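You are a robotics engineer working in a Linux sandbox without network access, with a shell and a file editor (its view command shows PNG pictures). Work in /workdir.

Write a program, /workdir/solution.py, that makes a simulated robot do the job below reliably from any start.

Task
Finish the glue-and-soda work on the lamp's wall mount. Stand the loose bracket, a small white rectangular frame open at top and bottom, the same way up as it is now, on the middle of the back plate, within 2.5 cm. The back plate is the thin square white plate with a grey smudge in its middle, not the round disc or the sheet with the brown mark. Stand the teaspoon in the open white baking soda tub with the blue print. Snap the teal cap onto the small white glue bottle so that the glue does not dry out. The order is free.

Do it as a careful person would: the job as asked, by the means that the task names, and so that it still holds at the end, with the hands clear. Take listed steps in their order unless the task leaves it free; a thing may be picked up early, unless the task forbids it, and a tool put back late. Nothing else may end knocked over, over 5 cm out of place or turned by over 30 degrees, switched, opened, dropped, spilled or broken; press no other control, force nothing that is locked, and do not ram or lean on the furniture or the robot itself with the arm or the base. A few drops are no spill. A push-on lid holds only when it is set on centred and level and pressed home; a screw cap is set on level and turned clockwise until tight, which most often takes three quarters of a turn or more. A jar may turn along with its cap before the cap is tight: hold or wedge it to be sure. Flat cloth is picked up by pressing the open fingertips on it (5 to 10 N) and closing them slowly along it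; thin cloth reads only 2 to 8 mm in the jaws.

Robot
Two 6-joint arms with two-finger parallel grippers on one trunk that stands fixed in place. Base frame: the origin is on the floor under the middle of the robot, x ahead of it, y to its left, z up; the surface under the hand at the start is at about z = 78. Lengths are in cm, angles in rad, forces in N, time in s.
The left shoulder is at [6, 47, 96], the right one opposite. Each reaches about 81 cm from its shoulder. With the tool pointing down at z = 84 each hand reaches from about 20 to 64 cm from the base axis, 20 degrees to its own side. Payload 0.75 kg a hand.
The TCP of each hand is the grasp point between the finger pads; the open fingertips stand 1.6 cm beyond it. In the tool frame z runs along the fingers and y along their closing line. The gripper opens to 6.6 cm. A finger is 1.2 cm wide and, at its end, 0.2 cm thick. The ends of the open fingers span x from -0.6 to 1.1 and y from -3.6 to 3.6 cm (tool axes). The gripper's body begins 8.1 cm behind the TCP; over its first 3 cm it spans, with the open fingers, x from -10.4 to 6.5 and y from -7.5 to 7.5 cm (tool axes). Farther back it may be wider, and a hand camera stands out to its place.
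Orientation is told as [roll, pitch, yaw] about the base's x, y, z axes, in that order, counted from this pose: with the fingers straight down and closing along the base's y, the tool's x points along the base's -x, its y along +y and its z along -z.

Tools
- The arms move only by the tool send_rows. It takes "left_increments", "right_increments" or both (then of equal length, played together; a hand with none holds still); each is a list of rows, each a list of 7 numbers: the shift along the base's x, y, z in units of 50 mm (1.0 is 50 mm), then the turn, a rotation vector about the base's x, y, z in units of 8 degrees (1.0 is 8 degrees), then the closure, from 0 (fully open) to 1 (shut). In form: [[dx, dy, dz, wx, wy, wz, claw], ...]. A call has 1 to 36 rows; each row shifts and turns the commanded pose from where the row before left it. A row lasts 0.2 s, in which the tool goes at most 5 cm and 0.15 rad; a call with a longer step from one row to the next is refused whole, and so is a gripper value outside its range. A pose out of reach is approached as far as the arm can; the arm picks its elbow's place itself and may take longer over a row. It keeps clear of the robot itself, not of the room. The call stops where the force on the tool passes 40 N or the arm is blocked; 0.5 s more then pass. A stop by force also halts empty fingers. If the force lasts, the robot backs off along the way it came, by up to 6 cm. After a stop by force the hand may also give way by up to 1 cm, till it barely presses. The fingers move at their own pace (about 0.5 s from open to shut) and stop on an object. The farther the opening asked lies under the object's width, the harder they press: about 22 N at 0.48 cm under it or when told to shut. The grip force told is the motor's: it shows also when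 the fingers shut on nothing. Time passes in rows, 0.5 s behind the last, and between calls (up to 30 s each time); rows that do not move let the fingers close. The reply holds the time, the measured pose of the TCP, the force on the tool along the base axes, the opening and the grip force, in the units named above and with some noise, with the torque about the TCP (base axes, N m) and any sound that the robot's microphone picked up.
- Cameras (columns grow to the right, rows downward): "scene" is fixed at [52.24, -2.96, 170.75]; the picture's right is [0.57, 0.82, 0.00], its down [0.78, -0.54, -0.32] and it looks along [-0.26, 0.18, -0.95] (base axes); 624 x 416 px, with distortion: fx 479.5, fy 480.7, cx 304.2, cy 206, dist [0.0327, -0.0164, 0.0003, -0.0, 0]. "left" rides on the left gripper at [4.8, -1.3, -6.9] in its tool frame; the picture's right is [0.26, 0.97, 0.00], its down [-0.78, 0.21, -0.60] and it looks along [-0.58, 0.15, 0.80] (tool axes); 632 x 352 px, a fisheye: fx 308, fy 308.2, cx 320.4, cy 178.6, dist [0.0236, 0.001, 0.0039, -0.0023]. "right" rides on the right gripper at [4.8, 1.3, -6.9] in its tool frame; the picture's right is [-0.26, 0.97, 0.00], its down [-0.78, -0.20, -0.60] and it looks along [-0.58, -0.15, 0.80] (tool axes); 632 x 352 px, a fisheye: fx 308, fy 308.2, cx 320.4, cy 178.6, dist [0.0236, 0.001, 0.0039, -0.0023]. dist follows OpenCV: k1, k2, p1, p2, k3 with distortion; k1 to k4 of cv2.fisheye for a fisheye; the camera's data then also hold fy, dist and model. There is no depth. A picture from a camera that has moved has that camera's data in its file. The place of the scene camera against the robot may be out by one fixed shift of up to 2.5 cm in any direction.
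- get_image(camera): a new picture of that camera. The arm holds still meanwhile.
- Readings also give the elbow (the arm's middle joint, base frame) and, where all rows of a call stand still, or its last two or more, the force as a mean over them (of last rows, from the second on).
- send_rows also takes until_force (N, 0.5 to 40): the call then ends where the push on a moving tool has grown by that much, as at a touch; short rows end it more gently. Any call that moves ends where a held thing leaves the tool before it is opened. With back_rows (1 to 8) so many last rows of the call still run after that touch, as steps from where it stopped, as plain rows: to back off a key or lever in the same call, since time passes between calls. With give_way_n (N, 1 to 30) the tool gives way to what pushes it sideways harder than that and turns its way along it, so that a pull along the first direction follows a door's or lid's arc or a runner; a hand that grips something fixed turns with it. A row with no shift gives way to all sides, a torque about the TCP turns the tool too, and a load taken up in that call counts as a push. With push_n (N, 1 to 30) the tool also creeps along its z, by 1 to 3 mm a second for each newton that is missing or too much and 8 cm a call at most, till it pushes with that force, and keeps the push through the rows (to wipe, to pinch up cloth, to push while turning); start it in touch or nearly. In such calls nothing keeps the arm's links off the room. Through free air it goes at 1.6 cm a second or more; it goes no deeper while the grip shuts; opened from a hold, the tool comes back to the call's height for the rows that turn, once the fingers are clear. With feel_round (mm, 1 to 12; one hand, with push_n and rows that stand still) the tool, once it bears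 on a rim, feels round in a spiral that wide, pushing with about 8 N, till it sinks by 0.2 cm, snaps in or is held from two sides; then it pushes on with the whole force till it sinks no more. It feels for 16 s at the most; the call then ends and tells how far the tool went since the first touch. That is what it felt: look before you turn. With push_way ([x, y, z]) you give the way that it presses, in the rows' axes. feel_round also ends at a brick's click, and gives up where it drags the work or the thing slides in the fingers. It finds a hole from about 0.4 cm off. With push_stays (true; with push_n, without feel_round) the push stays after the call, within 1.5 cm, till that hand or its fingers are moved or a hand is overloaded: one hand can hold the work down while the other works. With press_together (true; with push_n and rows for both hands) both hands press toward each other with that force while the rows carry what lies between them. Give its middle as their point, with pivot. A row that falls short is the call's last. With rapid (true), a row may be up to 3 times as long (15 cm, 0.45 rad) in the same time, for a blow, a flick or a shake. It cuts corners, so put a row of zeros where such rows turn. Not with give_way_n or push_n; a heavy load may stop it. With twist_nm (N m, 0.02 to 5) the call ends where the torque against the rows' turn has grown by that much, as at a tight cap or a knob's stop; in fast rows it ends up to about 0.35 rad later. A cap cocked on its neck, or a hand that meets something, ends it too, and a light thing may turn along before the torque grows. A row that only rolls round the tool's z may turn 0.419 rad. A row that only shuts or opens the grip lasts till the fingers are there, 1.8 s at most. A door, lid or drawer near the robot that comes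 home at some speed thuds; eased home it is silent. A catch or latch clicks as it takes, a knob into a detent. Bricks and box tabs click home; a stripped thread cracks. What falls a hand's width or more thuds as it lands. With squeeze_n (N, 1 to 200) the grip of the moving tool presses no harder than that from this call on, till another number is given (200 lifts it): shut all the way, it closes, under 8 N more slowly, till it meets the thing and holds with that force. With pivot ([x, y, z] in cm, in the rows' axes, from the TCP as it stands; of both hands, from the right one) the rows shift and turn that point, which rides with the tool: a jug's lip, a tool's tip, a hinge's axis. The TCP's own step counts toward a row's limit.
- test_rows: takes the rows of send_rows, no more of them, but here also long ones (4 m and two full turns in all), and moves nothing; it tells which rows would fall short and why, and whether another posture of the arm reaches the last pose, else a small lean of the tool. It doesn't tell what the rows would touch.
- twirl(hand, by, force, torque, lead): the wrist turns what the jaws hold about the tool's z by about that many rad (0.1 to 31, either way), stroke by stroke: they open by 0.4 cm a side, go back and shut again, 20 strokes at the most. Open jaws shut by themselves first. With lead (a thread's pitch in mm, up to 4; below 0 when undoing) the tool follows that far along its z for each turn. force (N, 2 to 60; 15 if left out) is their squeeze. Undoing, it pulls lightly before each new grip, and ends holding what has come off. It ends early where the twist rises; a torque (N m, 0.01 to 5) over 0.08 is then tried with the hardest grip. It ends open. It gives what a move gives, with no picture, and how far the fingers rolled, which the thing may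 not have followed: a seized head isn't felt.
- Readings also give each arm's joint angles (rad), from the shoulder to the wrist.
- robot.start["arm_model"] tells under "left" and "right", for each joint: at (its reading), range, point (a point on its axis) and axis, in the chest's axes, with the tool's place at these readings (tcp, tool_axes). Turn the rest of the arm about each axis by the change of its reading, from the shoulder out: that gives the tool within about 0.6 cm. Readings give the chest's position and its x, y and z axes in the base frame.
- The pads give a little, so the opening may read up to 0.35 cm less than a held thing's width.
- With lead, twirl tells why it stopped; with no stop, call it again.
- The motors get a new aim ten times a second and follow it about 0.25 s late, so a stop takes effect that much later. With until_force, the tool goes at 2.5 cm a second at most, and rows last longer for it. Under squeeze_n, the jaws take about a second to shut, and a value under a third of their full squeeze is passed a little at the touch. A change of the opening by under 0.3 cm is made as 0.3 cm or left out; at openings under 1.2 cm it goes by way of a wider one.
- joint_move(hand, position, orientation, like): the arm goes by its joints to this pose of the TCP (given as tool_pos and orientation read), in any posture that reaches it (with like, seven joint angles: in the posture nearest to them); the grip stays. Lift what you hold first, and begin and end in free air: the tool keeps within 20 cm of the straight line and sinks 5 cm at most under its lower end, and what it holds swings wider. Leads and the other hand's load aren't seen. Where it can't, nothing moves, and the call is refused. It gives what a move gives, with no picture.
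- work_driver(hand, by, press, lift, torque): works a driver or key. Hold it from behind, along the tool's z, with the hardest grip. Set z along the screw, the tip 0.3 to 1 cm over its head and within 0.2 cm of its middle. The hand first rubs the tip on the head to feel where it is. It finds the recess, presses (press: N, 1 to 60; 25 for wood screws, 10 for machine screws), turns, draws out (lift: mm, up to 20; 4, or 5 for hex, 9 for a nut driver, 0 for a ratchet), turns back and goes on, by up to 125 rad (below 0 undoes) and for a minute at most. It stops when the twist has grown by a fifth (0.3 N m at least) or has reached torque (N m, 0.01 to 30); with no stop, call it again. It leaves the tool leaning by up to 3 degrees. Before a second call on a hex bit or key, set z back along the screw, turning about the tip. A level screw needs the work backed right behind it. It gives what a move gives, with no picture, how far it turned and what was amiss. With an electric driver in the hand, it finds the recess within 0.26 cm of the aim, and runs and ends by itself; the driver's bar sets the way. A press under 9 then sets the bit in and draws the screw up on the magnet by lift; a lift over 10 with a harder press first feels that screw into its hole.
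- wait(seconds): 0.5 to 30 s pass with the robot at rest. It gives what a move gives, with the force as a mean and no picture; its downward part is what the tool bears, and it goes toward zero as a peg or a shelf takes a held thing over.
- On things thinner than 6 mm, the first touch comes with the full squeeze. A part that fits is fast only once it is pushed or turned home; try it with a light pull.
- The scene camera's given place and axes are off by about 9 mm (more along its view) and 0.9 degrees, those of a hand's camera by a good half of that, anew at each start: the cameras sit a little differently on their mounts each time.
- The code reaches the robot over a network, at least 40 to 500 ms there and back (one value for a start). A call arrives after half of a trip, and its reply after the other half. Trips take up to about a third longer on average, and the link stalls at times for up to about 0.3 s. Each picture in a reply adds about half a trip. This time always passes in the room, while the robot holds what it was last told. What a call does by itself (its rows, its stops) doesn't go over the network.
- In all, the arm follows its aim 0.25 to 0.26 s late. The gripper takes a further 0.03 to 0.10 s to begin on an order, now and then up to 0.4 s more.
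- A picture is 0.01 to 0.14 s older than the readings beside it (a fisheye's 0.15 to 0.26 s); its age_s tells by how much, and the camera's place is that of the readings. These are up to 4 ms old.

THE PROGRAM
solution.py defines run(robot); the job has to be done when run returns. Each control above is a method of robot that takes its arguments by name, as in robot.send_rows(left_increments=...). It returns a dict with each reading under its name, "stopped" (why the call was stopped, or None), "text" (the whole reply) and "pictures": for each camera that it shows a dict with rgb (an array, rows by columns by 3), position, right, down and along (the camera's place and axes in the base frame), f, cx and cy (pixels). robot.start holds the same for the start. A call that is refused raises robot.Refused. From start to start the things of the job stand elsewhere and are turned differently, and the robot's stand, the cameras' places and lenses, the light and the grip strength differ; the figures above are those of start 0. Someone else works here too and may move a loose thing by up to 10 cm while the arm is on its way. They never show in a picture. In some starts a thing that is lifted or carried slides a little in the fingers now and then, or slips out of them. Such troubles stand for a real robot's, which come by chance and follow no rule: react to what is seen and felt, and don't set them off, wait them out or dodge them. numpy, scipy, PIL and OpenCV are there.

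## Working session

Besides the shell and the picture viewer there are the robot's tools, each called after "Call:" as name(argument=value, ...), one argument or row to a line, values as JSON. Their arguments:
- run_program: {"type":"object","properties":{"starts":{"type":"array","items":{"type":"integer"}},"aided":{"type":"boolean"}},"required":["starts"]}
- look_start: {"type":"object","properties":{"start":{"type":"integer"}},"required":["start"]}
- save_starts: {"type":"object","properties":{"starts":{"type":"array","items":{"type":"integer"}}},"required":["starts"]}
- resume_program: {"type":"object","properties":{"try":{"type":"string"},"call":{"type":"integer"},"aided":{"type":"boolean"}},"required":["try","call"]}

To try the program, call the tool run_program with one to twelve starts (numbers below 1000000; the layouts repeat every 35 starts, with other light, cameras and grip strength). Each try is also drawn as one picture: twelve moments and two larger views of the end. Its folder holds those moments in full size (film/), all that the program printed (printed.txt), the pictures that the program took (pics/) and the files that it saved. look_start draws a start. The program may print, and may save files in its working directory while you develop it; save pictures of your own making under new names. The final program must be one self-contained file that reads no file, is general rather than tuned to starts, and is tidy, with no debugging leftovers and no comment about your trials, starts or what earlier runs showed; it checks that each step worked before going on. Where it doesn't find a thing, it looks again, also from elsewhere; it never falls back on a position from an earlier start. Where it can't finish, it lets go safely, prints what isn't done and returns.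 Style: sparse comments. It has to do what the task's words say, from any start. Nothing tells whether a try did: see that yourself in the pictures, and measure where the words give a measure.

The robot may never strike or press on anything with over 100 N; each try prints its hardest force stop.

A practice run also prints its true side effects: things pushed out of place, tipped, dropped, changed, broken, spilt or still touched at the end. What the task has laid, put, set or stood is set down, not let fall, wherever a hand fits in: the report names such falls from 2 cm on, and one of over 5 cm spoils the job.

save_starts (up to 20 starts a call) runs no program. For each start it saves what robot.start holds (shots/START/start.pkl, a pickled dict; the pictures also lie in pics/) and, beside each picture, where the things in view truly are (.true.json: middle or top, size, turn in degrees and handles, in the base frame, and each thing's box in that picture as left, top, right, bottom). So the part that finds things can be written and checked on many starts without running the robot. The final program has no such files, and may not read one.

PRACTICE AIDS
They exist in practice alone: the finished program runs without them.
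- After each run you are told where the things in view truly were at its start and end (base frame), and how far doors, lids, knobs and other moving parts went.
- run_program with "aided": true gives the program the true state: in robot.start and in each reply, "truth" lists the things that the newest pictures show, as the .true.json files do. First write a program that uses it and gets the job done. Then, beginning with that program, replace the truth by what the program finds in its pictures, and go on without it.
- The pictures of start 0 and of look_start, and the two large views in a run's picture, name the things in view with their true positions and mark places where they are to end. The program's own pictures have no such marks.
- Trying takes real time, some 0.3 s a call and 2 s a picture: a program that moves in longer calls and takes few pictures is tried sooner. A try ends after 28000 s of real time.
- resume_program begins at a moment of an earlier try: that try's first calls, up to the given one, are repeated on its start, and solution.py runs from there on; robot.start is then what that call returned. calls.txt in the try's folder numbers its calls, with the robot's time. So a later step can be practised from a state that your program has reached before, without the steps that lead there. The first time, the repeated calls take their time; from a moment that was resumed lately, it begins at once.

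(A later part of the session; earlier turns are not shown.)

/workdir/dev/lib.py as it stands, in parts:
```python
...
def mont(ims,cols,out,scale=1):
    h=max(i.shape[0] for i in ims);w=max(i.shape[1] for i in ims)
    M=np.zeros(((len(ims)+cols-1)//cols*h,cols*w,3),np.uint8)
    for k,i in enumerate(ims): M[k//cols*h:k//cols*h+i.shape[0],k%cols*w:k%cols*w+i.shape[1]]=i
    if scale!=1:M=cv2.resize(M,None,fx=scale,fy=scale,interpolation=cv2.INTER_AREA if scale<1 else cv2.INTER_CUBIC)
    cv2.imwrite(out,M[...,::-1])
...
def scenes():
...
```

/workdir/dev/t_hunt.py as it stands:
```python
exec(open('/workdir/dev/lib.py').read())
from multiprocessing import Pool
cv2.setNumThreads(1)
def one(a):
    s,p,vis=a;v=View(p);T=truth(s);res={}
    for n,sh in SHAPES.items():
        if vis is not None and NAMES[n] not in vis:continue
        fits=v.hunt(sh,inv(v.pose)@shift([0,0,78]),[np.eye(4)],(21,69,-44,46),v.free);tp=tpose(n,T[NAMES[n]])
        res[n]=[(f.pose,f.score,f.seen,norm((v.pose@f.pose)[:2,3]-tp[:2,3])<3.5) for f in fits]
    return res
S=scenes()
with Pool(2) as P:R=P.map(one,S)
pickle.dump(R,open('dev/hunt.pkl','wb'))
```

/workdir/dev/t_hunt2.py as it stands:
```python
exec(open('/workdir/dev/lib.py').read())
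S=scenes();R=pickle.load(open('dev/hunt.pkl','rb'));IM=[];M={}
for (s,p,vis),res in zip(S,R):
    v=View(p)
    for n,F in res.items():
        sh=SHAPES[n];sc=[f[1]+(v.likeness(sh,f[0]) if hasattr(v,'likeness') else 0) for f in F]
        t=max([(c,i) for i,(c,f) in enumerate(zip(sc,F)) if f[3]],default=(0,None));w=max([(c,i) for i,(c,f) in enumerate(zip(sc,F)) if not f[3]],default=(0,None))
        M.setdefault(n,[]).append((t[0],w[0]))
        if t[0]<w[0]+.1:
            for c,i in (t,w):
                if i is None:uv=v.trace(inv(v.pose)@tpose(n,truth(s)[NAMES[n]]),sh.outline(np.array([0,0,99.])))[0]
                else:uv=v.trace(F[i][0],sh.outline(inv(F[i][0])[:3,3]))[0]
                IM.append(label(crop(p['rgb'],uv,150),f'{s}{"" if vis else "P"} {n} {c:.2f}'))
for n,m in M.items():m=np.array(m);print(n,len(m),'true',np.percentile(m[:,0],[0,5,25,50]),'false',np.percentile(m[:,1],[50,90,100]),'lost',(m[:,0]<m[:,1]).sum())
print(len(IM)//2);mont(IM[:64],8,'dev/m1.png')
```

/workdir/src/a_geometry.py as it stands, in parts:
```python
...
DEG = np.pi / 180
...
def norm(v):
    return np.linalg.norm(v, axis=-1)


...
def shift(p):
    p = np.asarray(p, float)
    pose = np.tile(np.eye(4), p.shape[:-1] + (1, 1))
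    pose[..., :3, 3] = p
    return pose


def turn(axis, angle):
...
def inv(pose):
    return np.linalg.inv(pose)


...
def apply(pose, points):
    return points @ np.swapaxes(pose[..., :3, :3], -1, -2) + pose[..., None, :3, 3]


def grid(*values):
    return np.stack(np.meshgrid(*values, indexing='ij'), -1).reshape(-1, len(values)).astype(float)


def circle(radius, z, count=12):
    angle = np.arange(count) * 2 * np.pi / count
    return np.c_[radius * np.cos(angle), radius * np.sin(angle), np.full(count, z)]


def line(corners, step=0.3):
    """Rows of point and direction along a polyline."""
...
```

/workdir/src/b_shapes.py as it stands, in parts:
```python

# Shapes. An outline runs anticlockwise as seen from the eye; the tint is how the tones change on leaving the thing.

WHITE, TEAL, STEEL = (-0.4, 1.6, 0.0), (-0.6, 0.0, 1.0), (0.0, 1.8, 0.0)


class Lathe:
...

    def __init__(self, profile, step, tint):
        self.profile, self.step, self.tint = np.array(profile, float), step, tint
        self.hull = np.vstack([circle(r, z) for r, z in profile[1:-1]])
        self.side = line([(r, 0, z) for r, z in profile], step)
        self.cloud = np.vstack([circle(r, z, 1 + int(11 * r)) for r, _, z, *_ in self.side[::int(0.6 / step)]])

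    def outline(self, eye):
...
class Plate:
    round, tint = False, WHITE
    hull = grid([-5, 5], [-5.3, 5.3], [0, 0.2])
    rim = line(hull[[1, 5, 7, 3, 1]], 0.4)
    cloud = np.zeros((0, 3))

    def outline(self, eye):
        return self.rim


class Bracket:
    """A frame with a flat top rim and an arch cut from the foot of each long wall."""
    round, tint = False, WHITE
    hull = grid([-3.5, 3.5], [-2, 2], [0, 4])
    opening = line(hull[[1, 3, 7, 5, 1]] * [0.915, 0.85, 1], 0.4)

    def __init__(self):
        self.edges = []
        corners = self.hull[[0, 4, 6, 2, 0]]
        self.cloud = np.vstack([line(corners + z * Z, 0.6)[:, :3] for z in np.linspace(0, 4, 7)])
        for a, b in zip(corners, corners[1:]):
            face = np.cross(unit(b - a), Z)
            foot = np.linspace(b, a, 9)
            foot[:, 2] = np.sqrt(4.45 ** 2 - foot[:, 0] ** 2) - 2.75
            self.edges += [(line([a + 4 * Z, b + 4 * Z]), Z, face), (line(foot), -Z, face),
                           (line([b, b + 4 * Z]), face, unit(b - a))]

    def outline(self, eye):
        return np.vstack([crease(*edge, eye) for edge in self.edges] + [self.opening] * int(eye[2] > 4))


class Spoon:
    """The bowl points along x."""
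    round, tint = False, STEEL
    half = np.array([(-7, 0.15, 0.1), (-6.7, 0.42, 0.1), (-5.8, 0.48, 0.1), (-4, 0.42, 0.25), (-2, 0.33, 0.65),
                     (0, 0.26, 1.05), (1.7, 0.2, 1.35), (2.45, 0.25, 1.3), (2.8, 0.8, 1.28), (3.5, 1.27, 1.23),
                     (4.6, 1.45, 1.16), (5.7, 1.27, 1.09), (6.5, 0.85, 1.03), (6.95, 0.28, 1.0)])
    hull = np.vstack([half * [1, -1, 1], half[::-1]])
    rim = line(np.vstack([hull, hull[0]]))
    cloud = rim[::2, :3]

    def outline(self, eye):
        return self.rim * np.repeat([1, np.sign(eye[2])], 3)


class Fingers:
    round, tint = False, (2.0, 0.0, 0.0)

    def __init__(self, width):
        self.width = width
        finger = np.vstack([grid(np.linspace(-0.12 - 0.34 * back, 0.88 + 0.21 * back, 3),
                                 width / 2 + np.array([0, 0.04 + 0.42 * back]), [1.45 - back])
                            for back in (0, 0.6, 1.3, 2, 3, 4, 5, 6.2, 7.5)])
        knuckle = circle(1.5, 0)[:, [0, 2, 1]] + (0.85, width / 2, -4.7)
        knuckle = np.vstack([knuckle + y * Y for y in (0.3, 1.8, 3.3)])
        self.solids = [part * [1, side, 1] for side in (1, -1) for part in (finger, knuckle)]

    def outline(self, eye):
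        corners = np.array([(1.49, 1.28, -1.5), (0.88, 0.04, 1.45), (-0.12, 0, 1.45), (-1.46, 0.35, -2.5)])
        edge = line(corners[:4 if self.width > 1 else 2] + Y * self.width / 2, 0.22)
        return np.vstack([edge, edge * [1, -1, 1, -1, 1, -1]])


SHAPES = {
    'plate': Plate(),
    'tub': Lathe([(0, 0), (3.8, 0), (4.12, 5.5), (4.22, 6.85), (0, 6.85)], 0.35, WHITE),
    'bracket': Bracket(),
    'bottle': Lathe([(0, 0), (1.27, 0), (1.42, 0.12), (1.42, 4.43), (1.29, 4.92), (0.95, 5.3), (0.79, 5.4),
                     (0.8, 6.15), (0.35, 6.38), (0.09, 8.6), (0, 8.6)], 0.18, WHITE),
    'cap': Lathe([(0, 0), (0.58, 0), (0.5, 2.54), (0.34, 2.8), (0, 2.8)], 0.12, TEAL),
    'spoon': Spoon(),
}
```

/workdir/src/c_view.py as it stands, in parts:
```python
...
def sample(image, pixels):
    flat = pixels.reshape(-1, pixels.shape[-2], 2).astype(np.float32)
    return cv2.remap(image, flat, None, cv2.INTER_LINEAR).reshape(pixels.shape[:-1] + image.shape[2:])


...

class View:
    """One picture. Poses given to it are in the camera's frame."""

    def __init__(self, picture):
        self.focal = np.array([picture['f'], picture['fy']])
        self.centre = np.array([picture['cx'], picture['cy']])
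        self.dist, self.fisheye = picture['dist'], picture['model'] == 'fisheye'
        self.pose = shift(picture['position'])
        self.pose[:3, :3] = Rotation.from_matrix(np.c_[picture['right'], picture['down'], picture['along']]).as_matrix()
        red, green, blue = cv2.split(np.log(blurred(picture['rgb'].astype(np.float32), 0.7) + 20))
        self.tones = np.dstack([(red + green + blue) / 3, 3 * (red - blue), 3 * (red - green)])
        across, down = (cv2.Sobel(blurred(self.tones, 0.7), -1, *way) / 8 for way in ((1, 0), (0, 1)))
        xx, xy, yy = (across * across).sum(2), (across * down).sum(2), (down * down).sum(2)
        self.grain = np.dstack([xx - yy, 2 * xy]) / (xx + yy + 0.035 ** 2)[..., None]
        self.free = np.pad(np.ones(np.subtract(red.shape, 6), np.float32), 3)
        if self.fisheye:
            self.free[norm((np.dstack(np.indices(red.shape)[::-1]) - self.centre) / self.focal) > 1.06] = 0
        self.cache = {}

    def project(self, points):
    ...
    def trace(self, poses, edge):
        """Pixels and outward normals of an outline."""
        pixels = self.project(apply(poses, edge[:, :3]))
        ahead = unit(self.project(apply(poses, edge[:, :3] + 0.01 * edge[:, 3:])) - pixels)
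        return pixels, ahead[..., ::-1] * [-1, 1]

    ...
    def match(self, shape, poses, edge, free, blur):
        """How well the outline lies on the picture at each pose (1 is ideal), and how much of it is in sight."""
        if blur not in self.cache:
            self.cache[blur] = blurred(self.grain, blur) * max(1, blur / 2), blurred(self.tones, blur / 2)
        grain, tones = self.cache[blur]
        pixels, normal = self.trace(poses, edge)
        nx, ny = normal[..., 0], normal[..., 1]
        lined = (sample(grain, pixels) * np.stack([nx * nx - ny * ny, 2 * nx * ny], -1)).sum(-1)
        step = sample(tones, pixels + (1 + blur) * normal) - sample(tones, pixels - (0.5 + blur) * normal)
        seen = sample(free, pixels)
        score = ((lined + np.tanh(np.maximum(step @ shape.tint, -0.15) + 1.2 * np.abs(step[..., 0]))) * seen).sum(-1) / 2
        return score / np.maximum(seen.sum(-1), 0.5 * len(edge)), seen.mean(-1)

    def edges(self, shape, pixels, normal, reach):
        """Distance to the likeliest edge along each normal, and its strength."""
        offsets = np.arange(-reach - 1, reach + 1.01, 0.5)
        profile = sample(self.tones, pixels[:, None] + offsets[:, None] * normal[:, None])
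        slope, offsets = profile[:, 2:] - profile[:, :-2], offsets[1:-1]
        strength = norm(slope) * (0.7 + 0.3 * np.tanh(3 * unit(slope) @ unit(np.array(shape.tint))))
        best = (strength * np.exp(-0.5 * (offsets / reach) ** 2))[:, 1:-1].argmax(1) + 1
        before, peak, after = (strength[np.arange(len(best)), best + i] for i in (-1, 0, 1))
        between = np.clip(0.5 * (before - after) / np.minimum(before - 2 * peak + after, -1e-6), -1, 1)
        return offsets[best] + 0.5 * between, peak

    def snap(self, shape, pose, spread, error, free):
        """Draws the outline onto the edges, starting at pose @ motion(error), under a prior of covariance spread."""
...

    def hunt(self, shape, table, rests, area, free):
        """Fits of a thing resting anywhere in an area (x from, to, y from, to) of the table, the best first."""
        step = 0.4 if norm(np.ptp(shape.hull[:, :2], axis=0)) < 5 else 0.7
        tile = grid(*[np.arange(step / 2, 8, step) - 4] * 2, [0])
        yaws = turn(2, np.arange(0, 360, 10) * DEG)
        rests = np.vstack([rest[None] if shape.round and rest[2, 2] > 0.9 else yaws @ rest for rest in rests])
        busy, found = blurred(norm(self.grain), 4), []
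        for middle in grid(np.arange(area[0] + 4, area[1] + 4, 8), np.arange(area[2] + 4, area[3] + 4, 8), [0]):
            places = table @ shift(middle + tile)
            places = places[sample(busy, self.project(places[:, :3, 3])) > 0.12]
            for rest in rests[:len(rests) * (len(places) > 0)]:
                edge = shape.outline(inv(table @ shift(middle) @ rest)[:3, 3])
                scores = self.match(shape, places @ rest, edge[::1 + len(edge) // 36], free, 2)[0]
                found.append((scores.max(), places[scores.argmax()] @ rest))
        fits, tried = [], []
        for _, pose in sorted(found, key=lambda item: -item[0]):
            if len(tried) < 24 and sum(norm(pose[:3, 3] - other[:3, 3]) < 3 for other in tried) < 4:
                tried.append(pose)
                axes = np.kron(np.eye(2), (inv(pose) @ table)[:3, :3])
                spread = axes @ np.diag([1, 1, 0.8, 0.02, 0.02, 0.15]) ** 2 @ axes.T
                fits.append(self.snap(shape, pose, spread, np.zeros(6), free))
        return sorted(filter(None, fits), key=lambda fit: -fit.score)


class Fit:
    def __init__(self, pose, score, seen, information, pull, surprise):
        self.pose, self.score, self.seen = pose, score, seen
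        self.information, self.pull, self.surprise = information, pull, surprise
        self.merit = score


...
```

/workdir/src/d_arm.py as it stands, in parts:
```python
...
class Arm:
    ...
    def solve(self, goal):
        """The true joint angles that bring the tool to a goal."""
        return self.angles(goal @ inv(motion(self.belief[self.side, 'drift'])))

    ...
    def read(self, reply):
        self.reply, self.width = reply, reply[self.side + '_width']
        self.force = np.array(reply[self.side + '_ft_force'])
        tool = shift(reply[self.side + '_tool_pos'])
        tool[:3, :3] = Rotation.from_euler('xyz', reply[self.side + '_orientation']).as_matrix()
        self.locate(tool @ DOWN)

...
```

View /workdir/dev/m1.png

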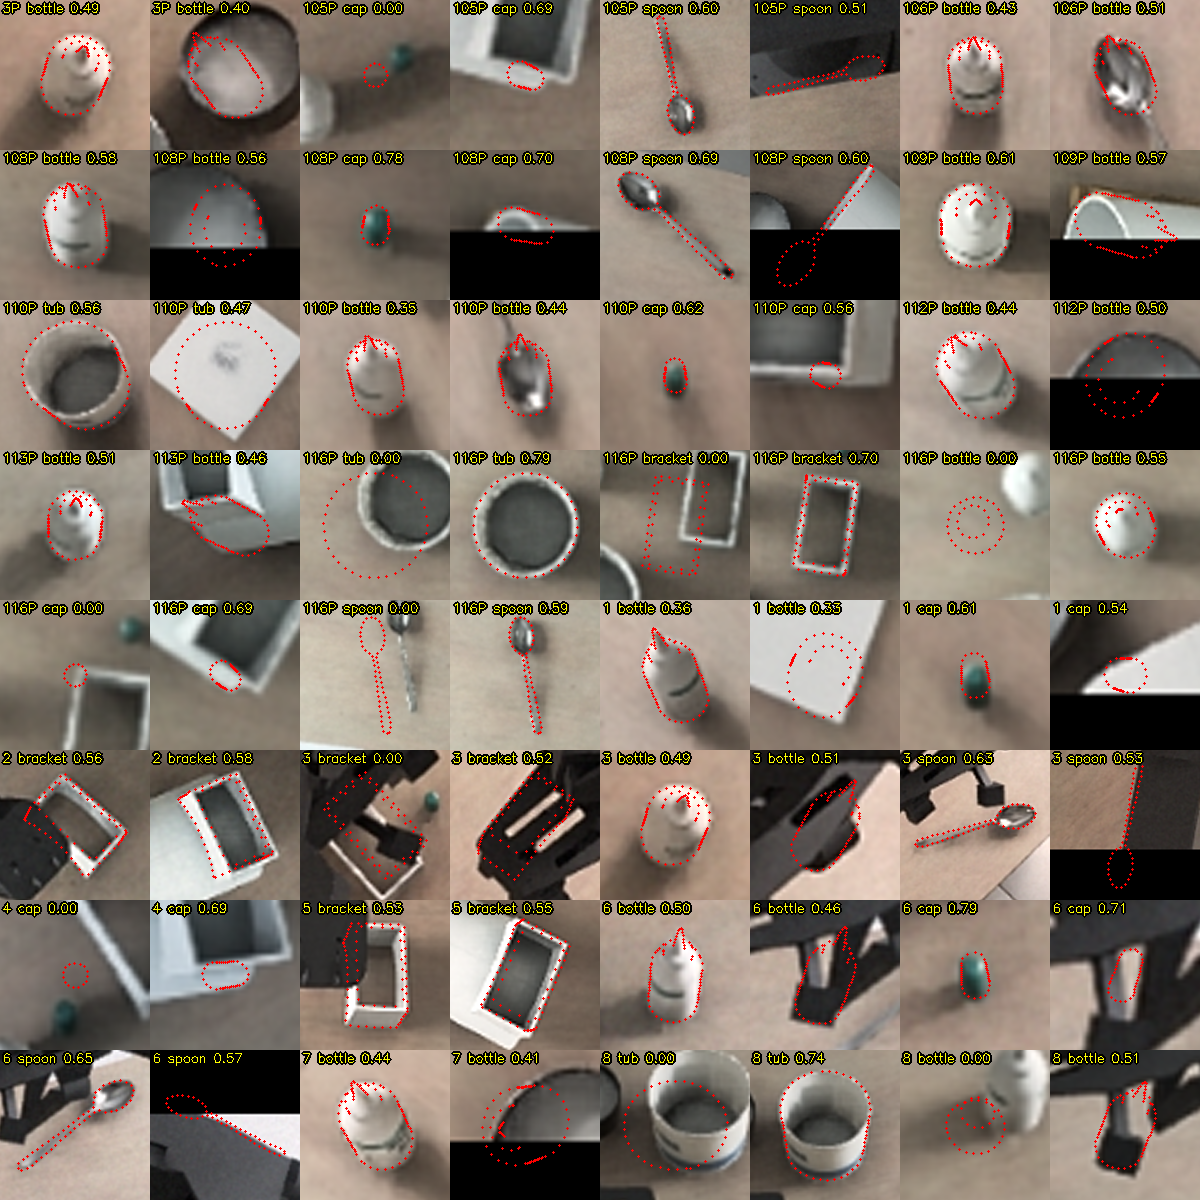

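```bash
cd /workdir; cat > /tmp/a.py <<'E'
exec(open('/workdir/dev/lib.py').read())
def ramp(v,a,b): return np.clip((v-a)/(b-a),0,1)
def odd(self,table):
    pixels=self.project(apply(table,grid(np.arange(24,76),np.arange(-50,51),[0])));pixels=pixels[sample(self.free,pixels)>.5]
    tones=sample(self.tones,pixels)
    def terms(p):
        u=(p-pixels.mean(0))/pixels.std(0);return np.polynomial.polynomial.polyvander2d(u[...,0],u[...,1],[3,3])
    A=terms(pixels);rest=tones-np.median(tones,0)
    for scale in (.3,.25,.2,.15,.15,.1,.1,.1):
        w=1/(1+(norm(rest*[1,1,1])/scale)**2)**2
        c=np.linalg.solve((A.T*w)@A+.3*np.eye(16),(A.T*w)@(tones-np.median(tones,0)));rest=tones-np.median(tones,0)-A@c
    return (self.tones-np.median(tones,0)-terms(np.dstack(np.indices(self.free.shape)[::-1]))@c).astype(np.float32)
IM=[];S=scenes()
for s,p,vis in [S[i] for i in (3,5,9,15)]:
    v=View(p);d=odd(v,inv(v.pose)@shift([0,0,78]));l,c1,c2=cv2.split(d)
    bare=ramp(c1,-.35,-.15)*ramp(l,.25,.12)*ramp(l,-1,-.7)*ramp(c2,-.5,-.25)
    white=(1-bare)*ramp(l,-.35,0);teal=ramp(c2-.5*c1,-.25,-.7)
    IM+=[p['rgb'],(np.dstack([1-bare,np.maximum(white,teal),white])*255).astype(np.uint8)]
mont(IM,2,'dev/m1.png')
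E
python3 /tmp/a.py
```

```text
(no output)
```

View /workdir/dev/m1.png

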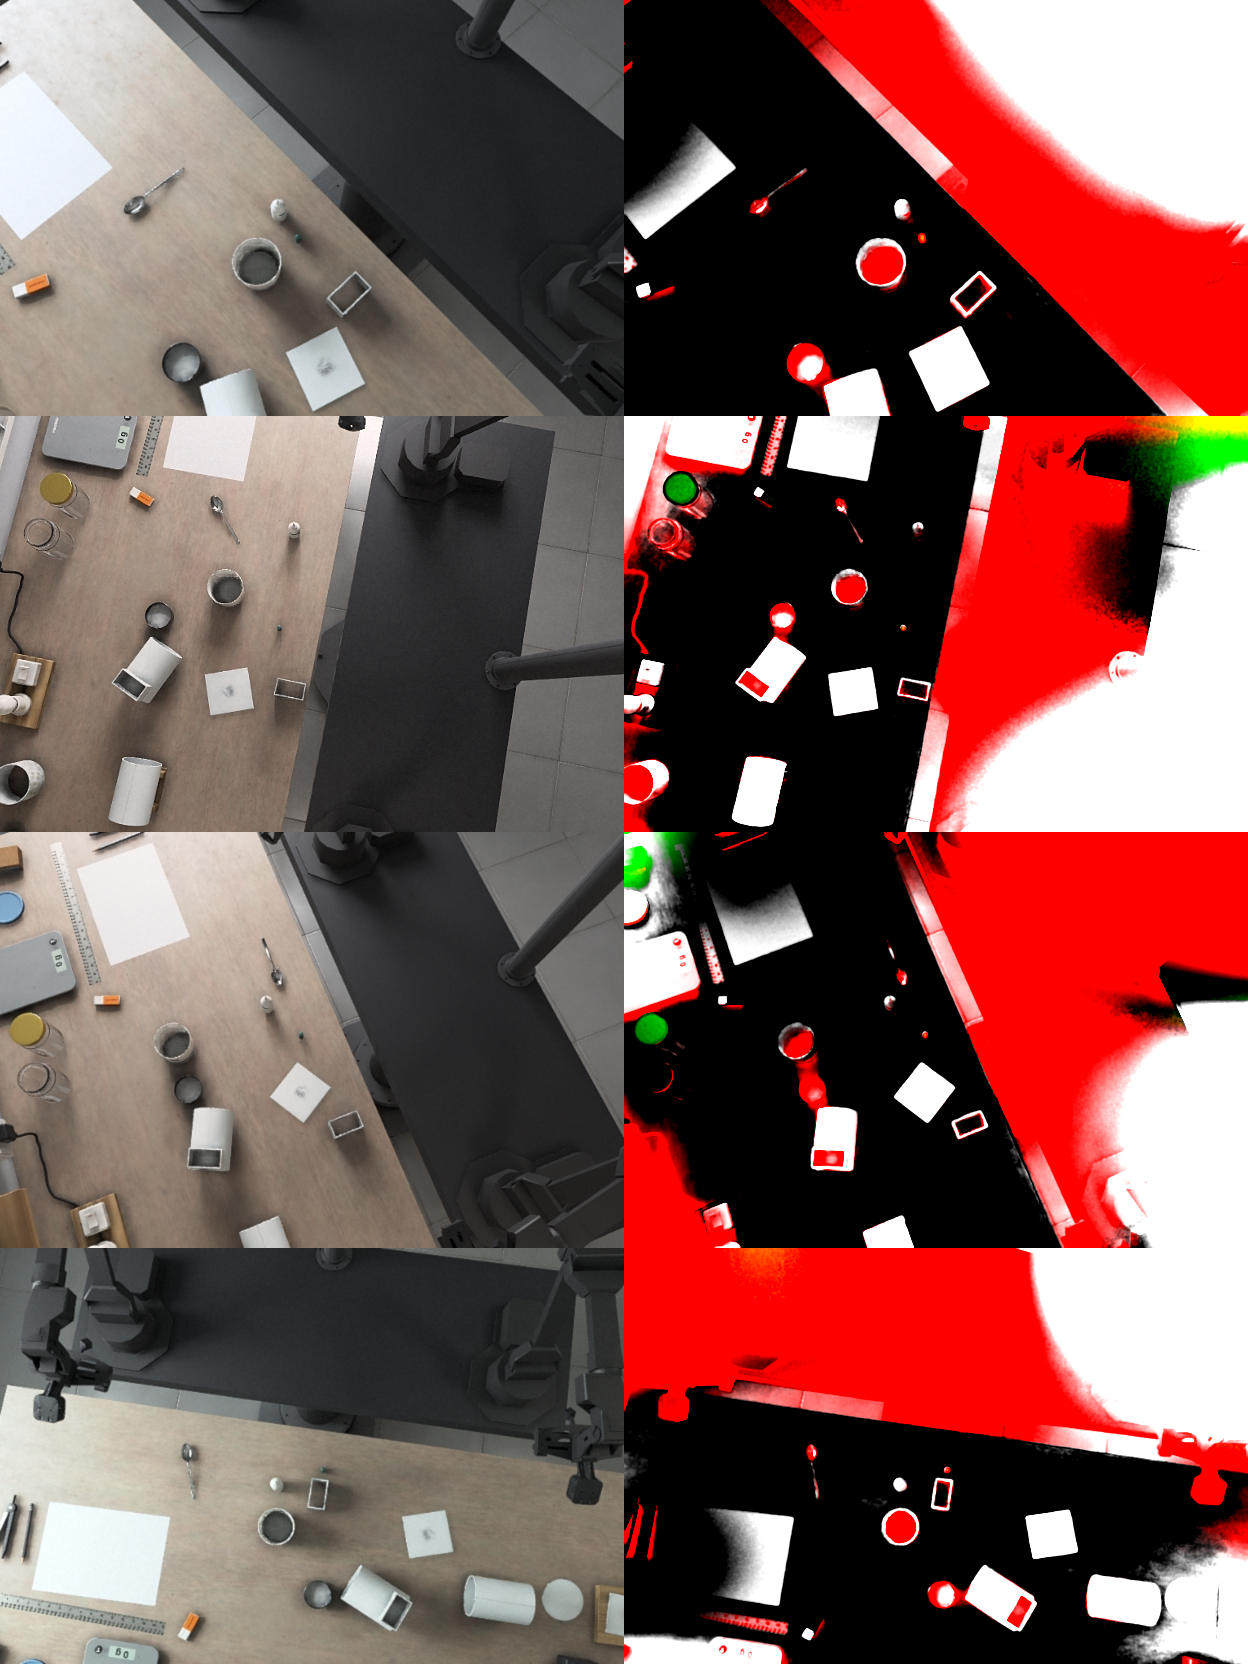

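```bash
cd /workdir; python3 - <<'E'
s=open('src/b_shapes.py').read()
s=s.replace("""# Shapes. An outline runs anticlockwise as seen from the eye; the tint is how the tones change on leaving the thing.

WHITE, TEAL, STEEL = (-0.4, 1.6, 0.0), (-0.6, 0.0, 1.0), (0.0, 1.8, 0.0)
""","""# Shapes. An outline runs anticlockwise as seen from the eye, the hull bounds a thing, the cloud covers its surface
# and the core shows its colour. A tint is how the tones of a picture change on leaving a thing of that colour.

TINTS = {'white': (-0.4, 1.6, 0), 'teal': (-0.6, 0, 1), 'steel': (0, 1.8, 0), 'black': (2, 0, 0)}
""")
s=s.replace("""    def __init__(self, profile, step, tint):
        self.profile, self.step, self.tint = np.array(profile, float), step, tint
""","""    def __init__(self, colour, core, step, profile):
        self.colour, self.core, self.step, self.profile = colour, core, step, np.array(profile, float)
""")
s=s.replace("round, tint = False, WHITE","round, colour = False, 'white'").replace("round, tint = False, STEEL","round, colour = False, 'steel'").replace("round, tint = False, (2.0, 0.0, 0.0)","round, colour = False, 'black'")
s=s.replace("    cloud = np.zeros((0, 3))\n","    core, cloud = circle(4, 0.2), np.zeros((0, 3))\n")
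s=s.replace("""[0.915, 0.85, 1], 0.4)
""","""[0.915, 0.85, 1], 0.4)
    core = line(hull[[1, 3, 7, 5, 1]] * [0.96, 0.93, 1], 1.5)[:, :3]
""")
s=s.replace("    cloud = rim[::2, :3]\n","    core, cloud = half[2:-1] * [1, 0, 1], rim[::2, :3]\n")
a=s.index("SHAPES = {")
s=s[:a]+'''SHAPES = {
    'plate': Plate(),
    'tub': Lathe('white', circle(3.95, 6.6), 0.35, [(0, 0), (3.8, 0), (4.12, 5.5), (4.22, 6.85), (0, 6.85)]),
    'bracket': Bracket(),
    'spoon': Spoon(),
    'bottle': Lathe('white', circle(0.8, 5), 0.18, [(0, 0), (1.27, 0), (1.42, 0.12), (1.42, 4.43), (1.29, 4.92),
                    (0.95, 5.3), (0.79, 5.4), (0.8, 6.15), (0.35, 6.38), (0.09, 8.6), (0, 8.6)]),
    'cap': Lathe('teal', np.outer([1.2, 1.8, 2.4], Z), 0.12, [(0, 0), (0.58, 0), (0.5, 2.54), (0.34, 2.8), (0, 2.8)]),
}

'''
open('src/b_shapes.py','w').write(s)
s=open('src/c_view.py').read()
s=s.replace("step @ shape.tint","step @ TINTS[shape.colour]").replace("np.array(shape.tint)","np.array(TINTS[shape.colour])")
s=s.replace("class View:","def ramp(value, zero, one):\n    return np.clip((value - zero) / (one - zero), 0, 1)\n\n\nclass View:")
s=s.replace("""        if self.fisheye:
            self.free[norm((np.dstack(np.indices(red.shape)[::-1]) - self.centre) / self.focal) > 1.06] = 0
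        self.cache = {}
""","""        self.pixels = np.dstack(np.indices(red.shape)[::-1])
        if self.fisheye:
            self.free[norm((self.pixels - self.centre) / self.focal) > 1.06] = 0
        self.cache, self.colours = {}, {}
""")
a=s.index("    def hunt(");b=s.index("class Fit:")
s=s[:a]+'''    def classify(self, table, free):
        """Tells the colours of things from that of the bare table, which varies smoothly with the light."""
        pixels = self.project(apply(table, grid(np.arange(24, 76), np.arange(-50, 51), [0])))
        pixels = pixels[sample(free, pixels) > 0.5]
        scaled = (self.pixels - pixels.mean(0)) / pixels.std(0)
        terms = np.polynomial.polynomial.polyvander2d(scaled[..., 0], scaled[..., 1], [3, 3])
        tones = self.tones - np.median(sample(self.tones, pixels), 0)
        column, row = pixels.astype(int).T
        basis, values, factors = terms[row, column], tones[row, column], np.zeros((16, 3))
        for scale in (0.3, 0.25, 0.2, 0.15, 0.15, 0.1, 0.1):
            weighted = basis.T / (1 + (norm(values - basis @ factors) / scale) ** 2) ** 2
            factors = np.linalg.solve(weighted @ basis + np.eye(16), weighted @ values)
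        light, warm, red = cv2.split((tones - terms @ factors).astype(np.float32))
        bare = ramp(warm, -0.35, -0.15) * ramp(light, 0.25, 0.12) * ramp(light, -1, -0.7) * ramp(red, -0.5, -0.25)
        self.colours = {'bare': bare, 'steel': 1 - bare * ramp(light, -0.3, -0.1),
                        'white': (1 - bare) * ramp(light, -0.35, 0), 'teal': ramp(red - warm / 2, -0.1, -0.4)}

    def likeness(self, shape, poses, edge):
        """Whether the core has the thing's colour and bare table lies round it, from 0 to 1."""
        pixels, normal = self.trace(poses, edge)
        around = pixels + normal * 1.2 * self.focal[0] / norm(poses[..., None, None, :3, 3])
        core = sample(self.colours[shape.colour], self.project(apply(poses, shape.core)))
        return (core.mean(-1) + sample(self.colours['bare'], around).mean(-1)) / 2

    def hunt(self, shape, table, rests, area, free):
        """Fits of a thing resting anywhere in an area (x from, to, y from, to) of the table, the best first."""
        step = 0.4 if norm(np.ptp(shape.hull[:, :2], axis=0)) < 5 else 0.7
        tile = grid(*[np.arange(step / 2, 8, step) - 4] * 2, [0])
        yaws = turn(2, np.arange(0, 360, 10) * DEG)
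        rests = np.vstack([rest[None] if shape.round and rest[2, 2] > 0.9 else yaws @ rest for rest in rests])
        found = []
        for middle in grid(np.arange(area[0] + 4, area[1] + 4, 8), np.arange(area[2] + 4, area[3] + 4, 8), [0]):
            for rest in rests:
                poses = table @ shift(middle + tile) @ rest
                core = self.project(apply(poses, shape.core))
                poses = poses[(sample(self.colours[shape.colour], core) * sample(free, core)).mean(1) > 0.15]
                edge = shape.outline(inv(table @ shift(middle) @ rest)[:3, 3]) if len(poses) else []
                if len(edge):
                    edge = edge[::1 + len(edge) // 36]
                    scores = self.match(shape, poses, edge, free, 2)[0] + self.likeness(shape, poses, edge)
                    found.append((scores.max(), poses[scores.argmax()]))
        fits, tried = [], []
        for _, pose in sorted(found, key=lambda item: -item[0]):
            if len(tried) < 20 and sum(norm(pose[:3, 3] - other[:3, 3]) < 3 for other in tried) < 4:
                tried.append(pose)
                axes = np.kron(np.eye(2), (inv(pose) @ table)[:3, :3])
                spread = axes @ np.diag([1, 1, 0.8, 0.02, 0.02, 0.15]) ** 2 @ axes.T
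                fit = self.snap(shape, pose, spread, np.zeros(6), free)
                if fit:
                    alike = self.likeness(shape, fit.pose, shape.outline(inv(fit.pose)[:3, 3]))
                    fit.merit = (fit.score + alike) * (0.25 + 0.25 * fit.seen)
                    fits.append(fit)
        return sorted(fits, key=lambda fit: -fit.merit)


'''+s[b:]
s=s.replace("norm(poses[..., None, None, :3, 3])","norm(poses[..., :3, 3])[..., None, None]")
open('src/c_view.py','w').write(s)
s=open('dev/t_hunt.py').read()
s=s.replace("res={}","res={};v.classify(inv(v.pose)@shift([0,0,78]),v.free)").replace("f.score","f.merit").replace("<3.5","<4.8")
open('dev/t_hunt.py','w').write(s)
s=open('dev/t_hunt2.py').read()
s=s.replace("+(v.likeness(sh,f[0]) if hasattr(v,'likeness') else 0)","")
open('dev/t_hunt2.py','w').write(s)
E
time python3 dev/t_hunt.py; python3 dev/t_hunt2.py
```

```text
plate 56 true [0.56 0.66 0.91 0.95] false [0.69 0.74 0.79] lost 3
tub 56 true [0.5  0.69 0.77 0.86] false [0.6  0.65 0.7 ] lost 2
bracket 56 true [0.   0.58 0.82 0.85] false [0.56 0.61 0.65] lost 3
spoon 56 true [0.   0.74 0.79 0.81] false [0.63 0.66 0.69] lost 2
bottle 56 true [0.49 0.62 0.68 0.77] false [0.56 0.59 0.61] lost 1
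cap 56 true [0.   0.73 0.86 0.89] false [0.   0.36 0.59] lost 1
29
real	3m10.481s
user	6m12.581s
sys	0m0.385s
```

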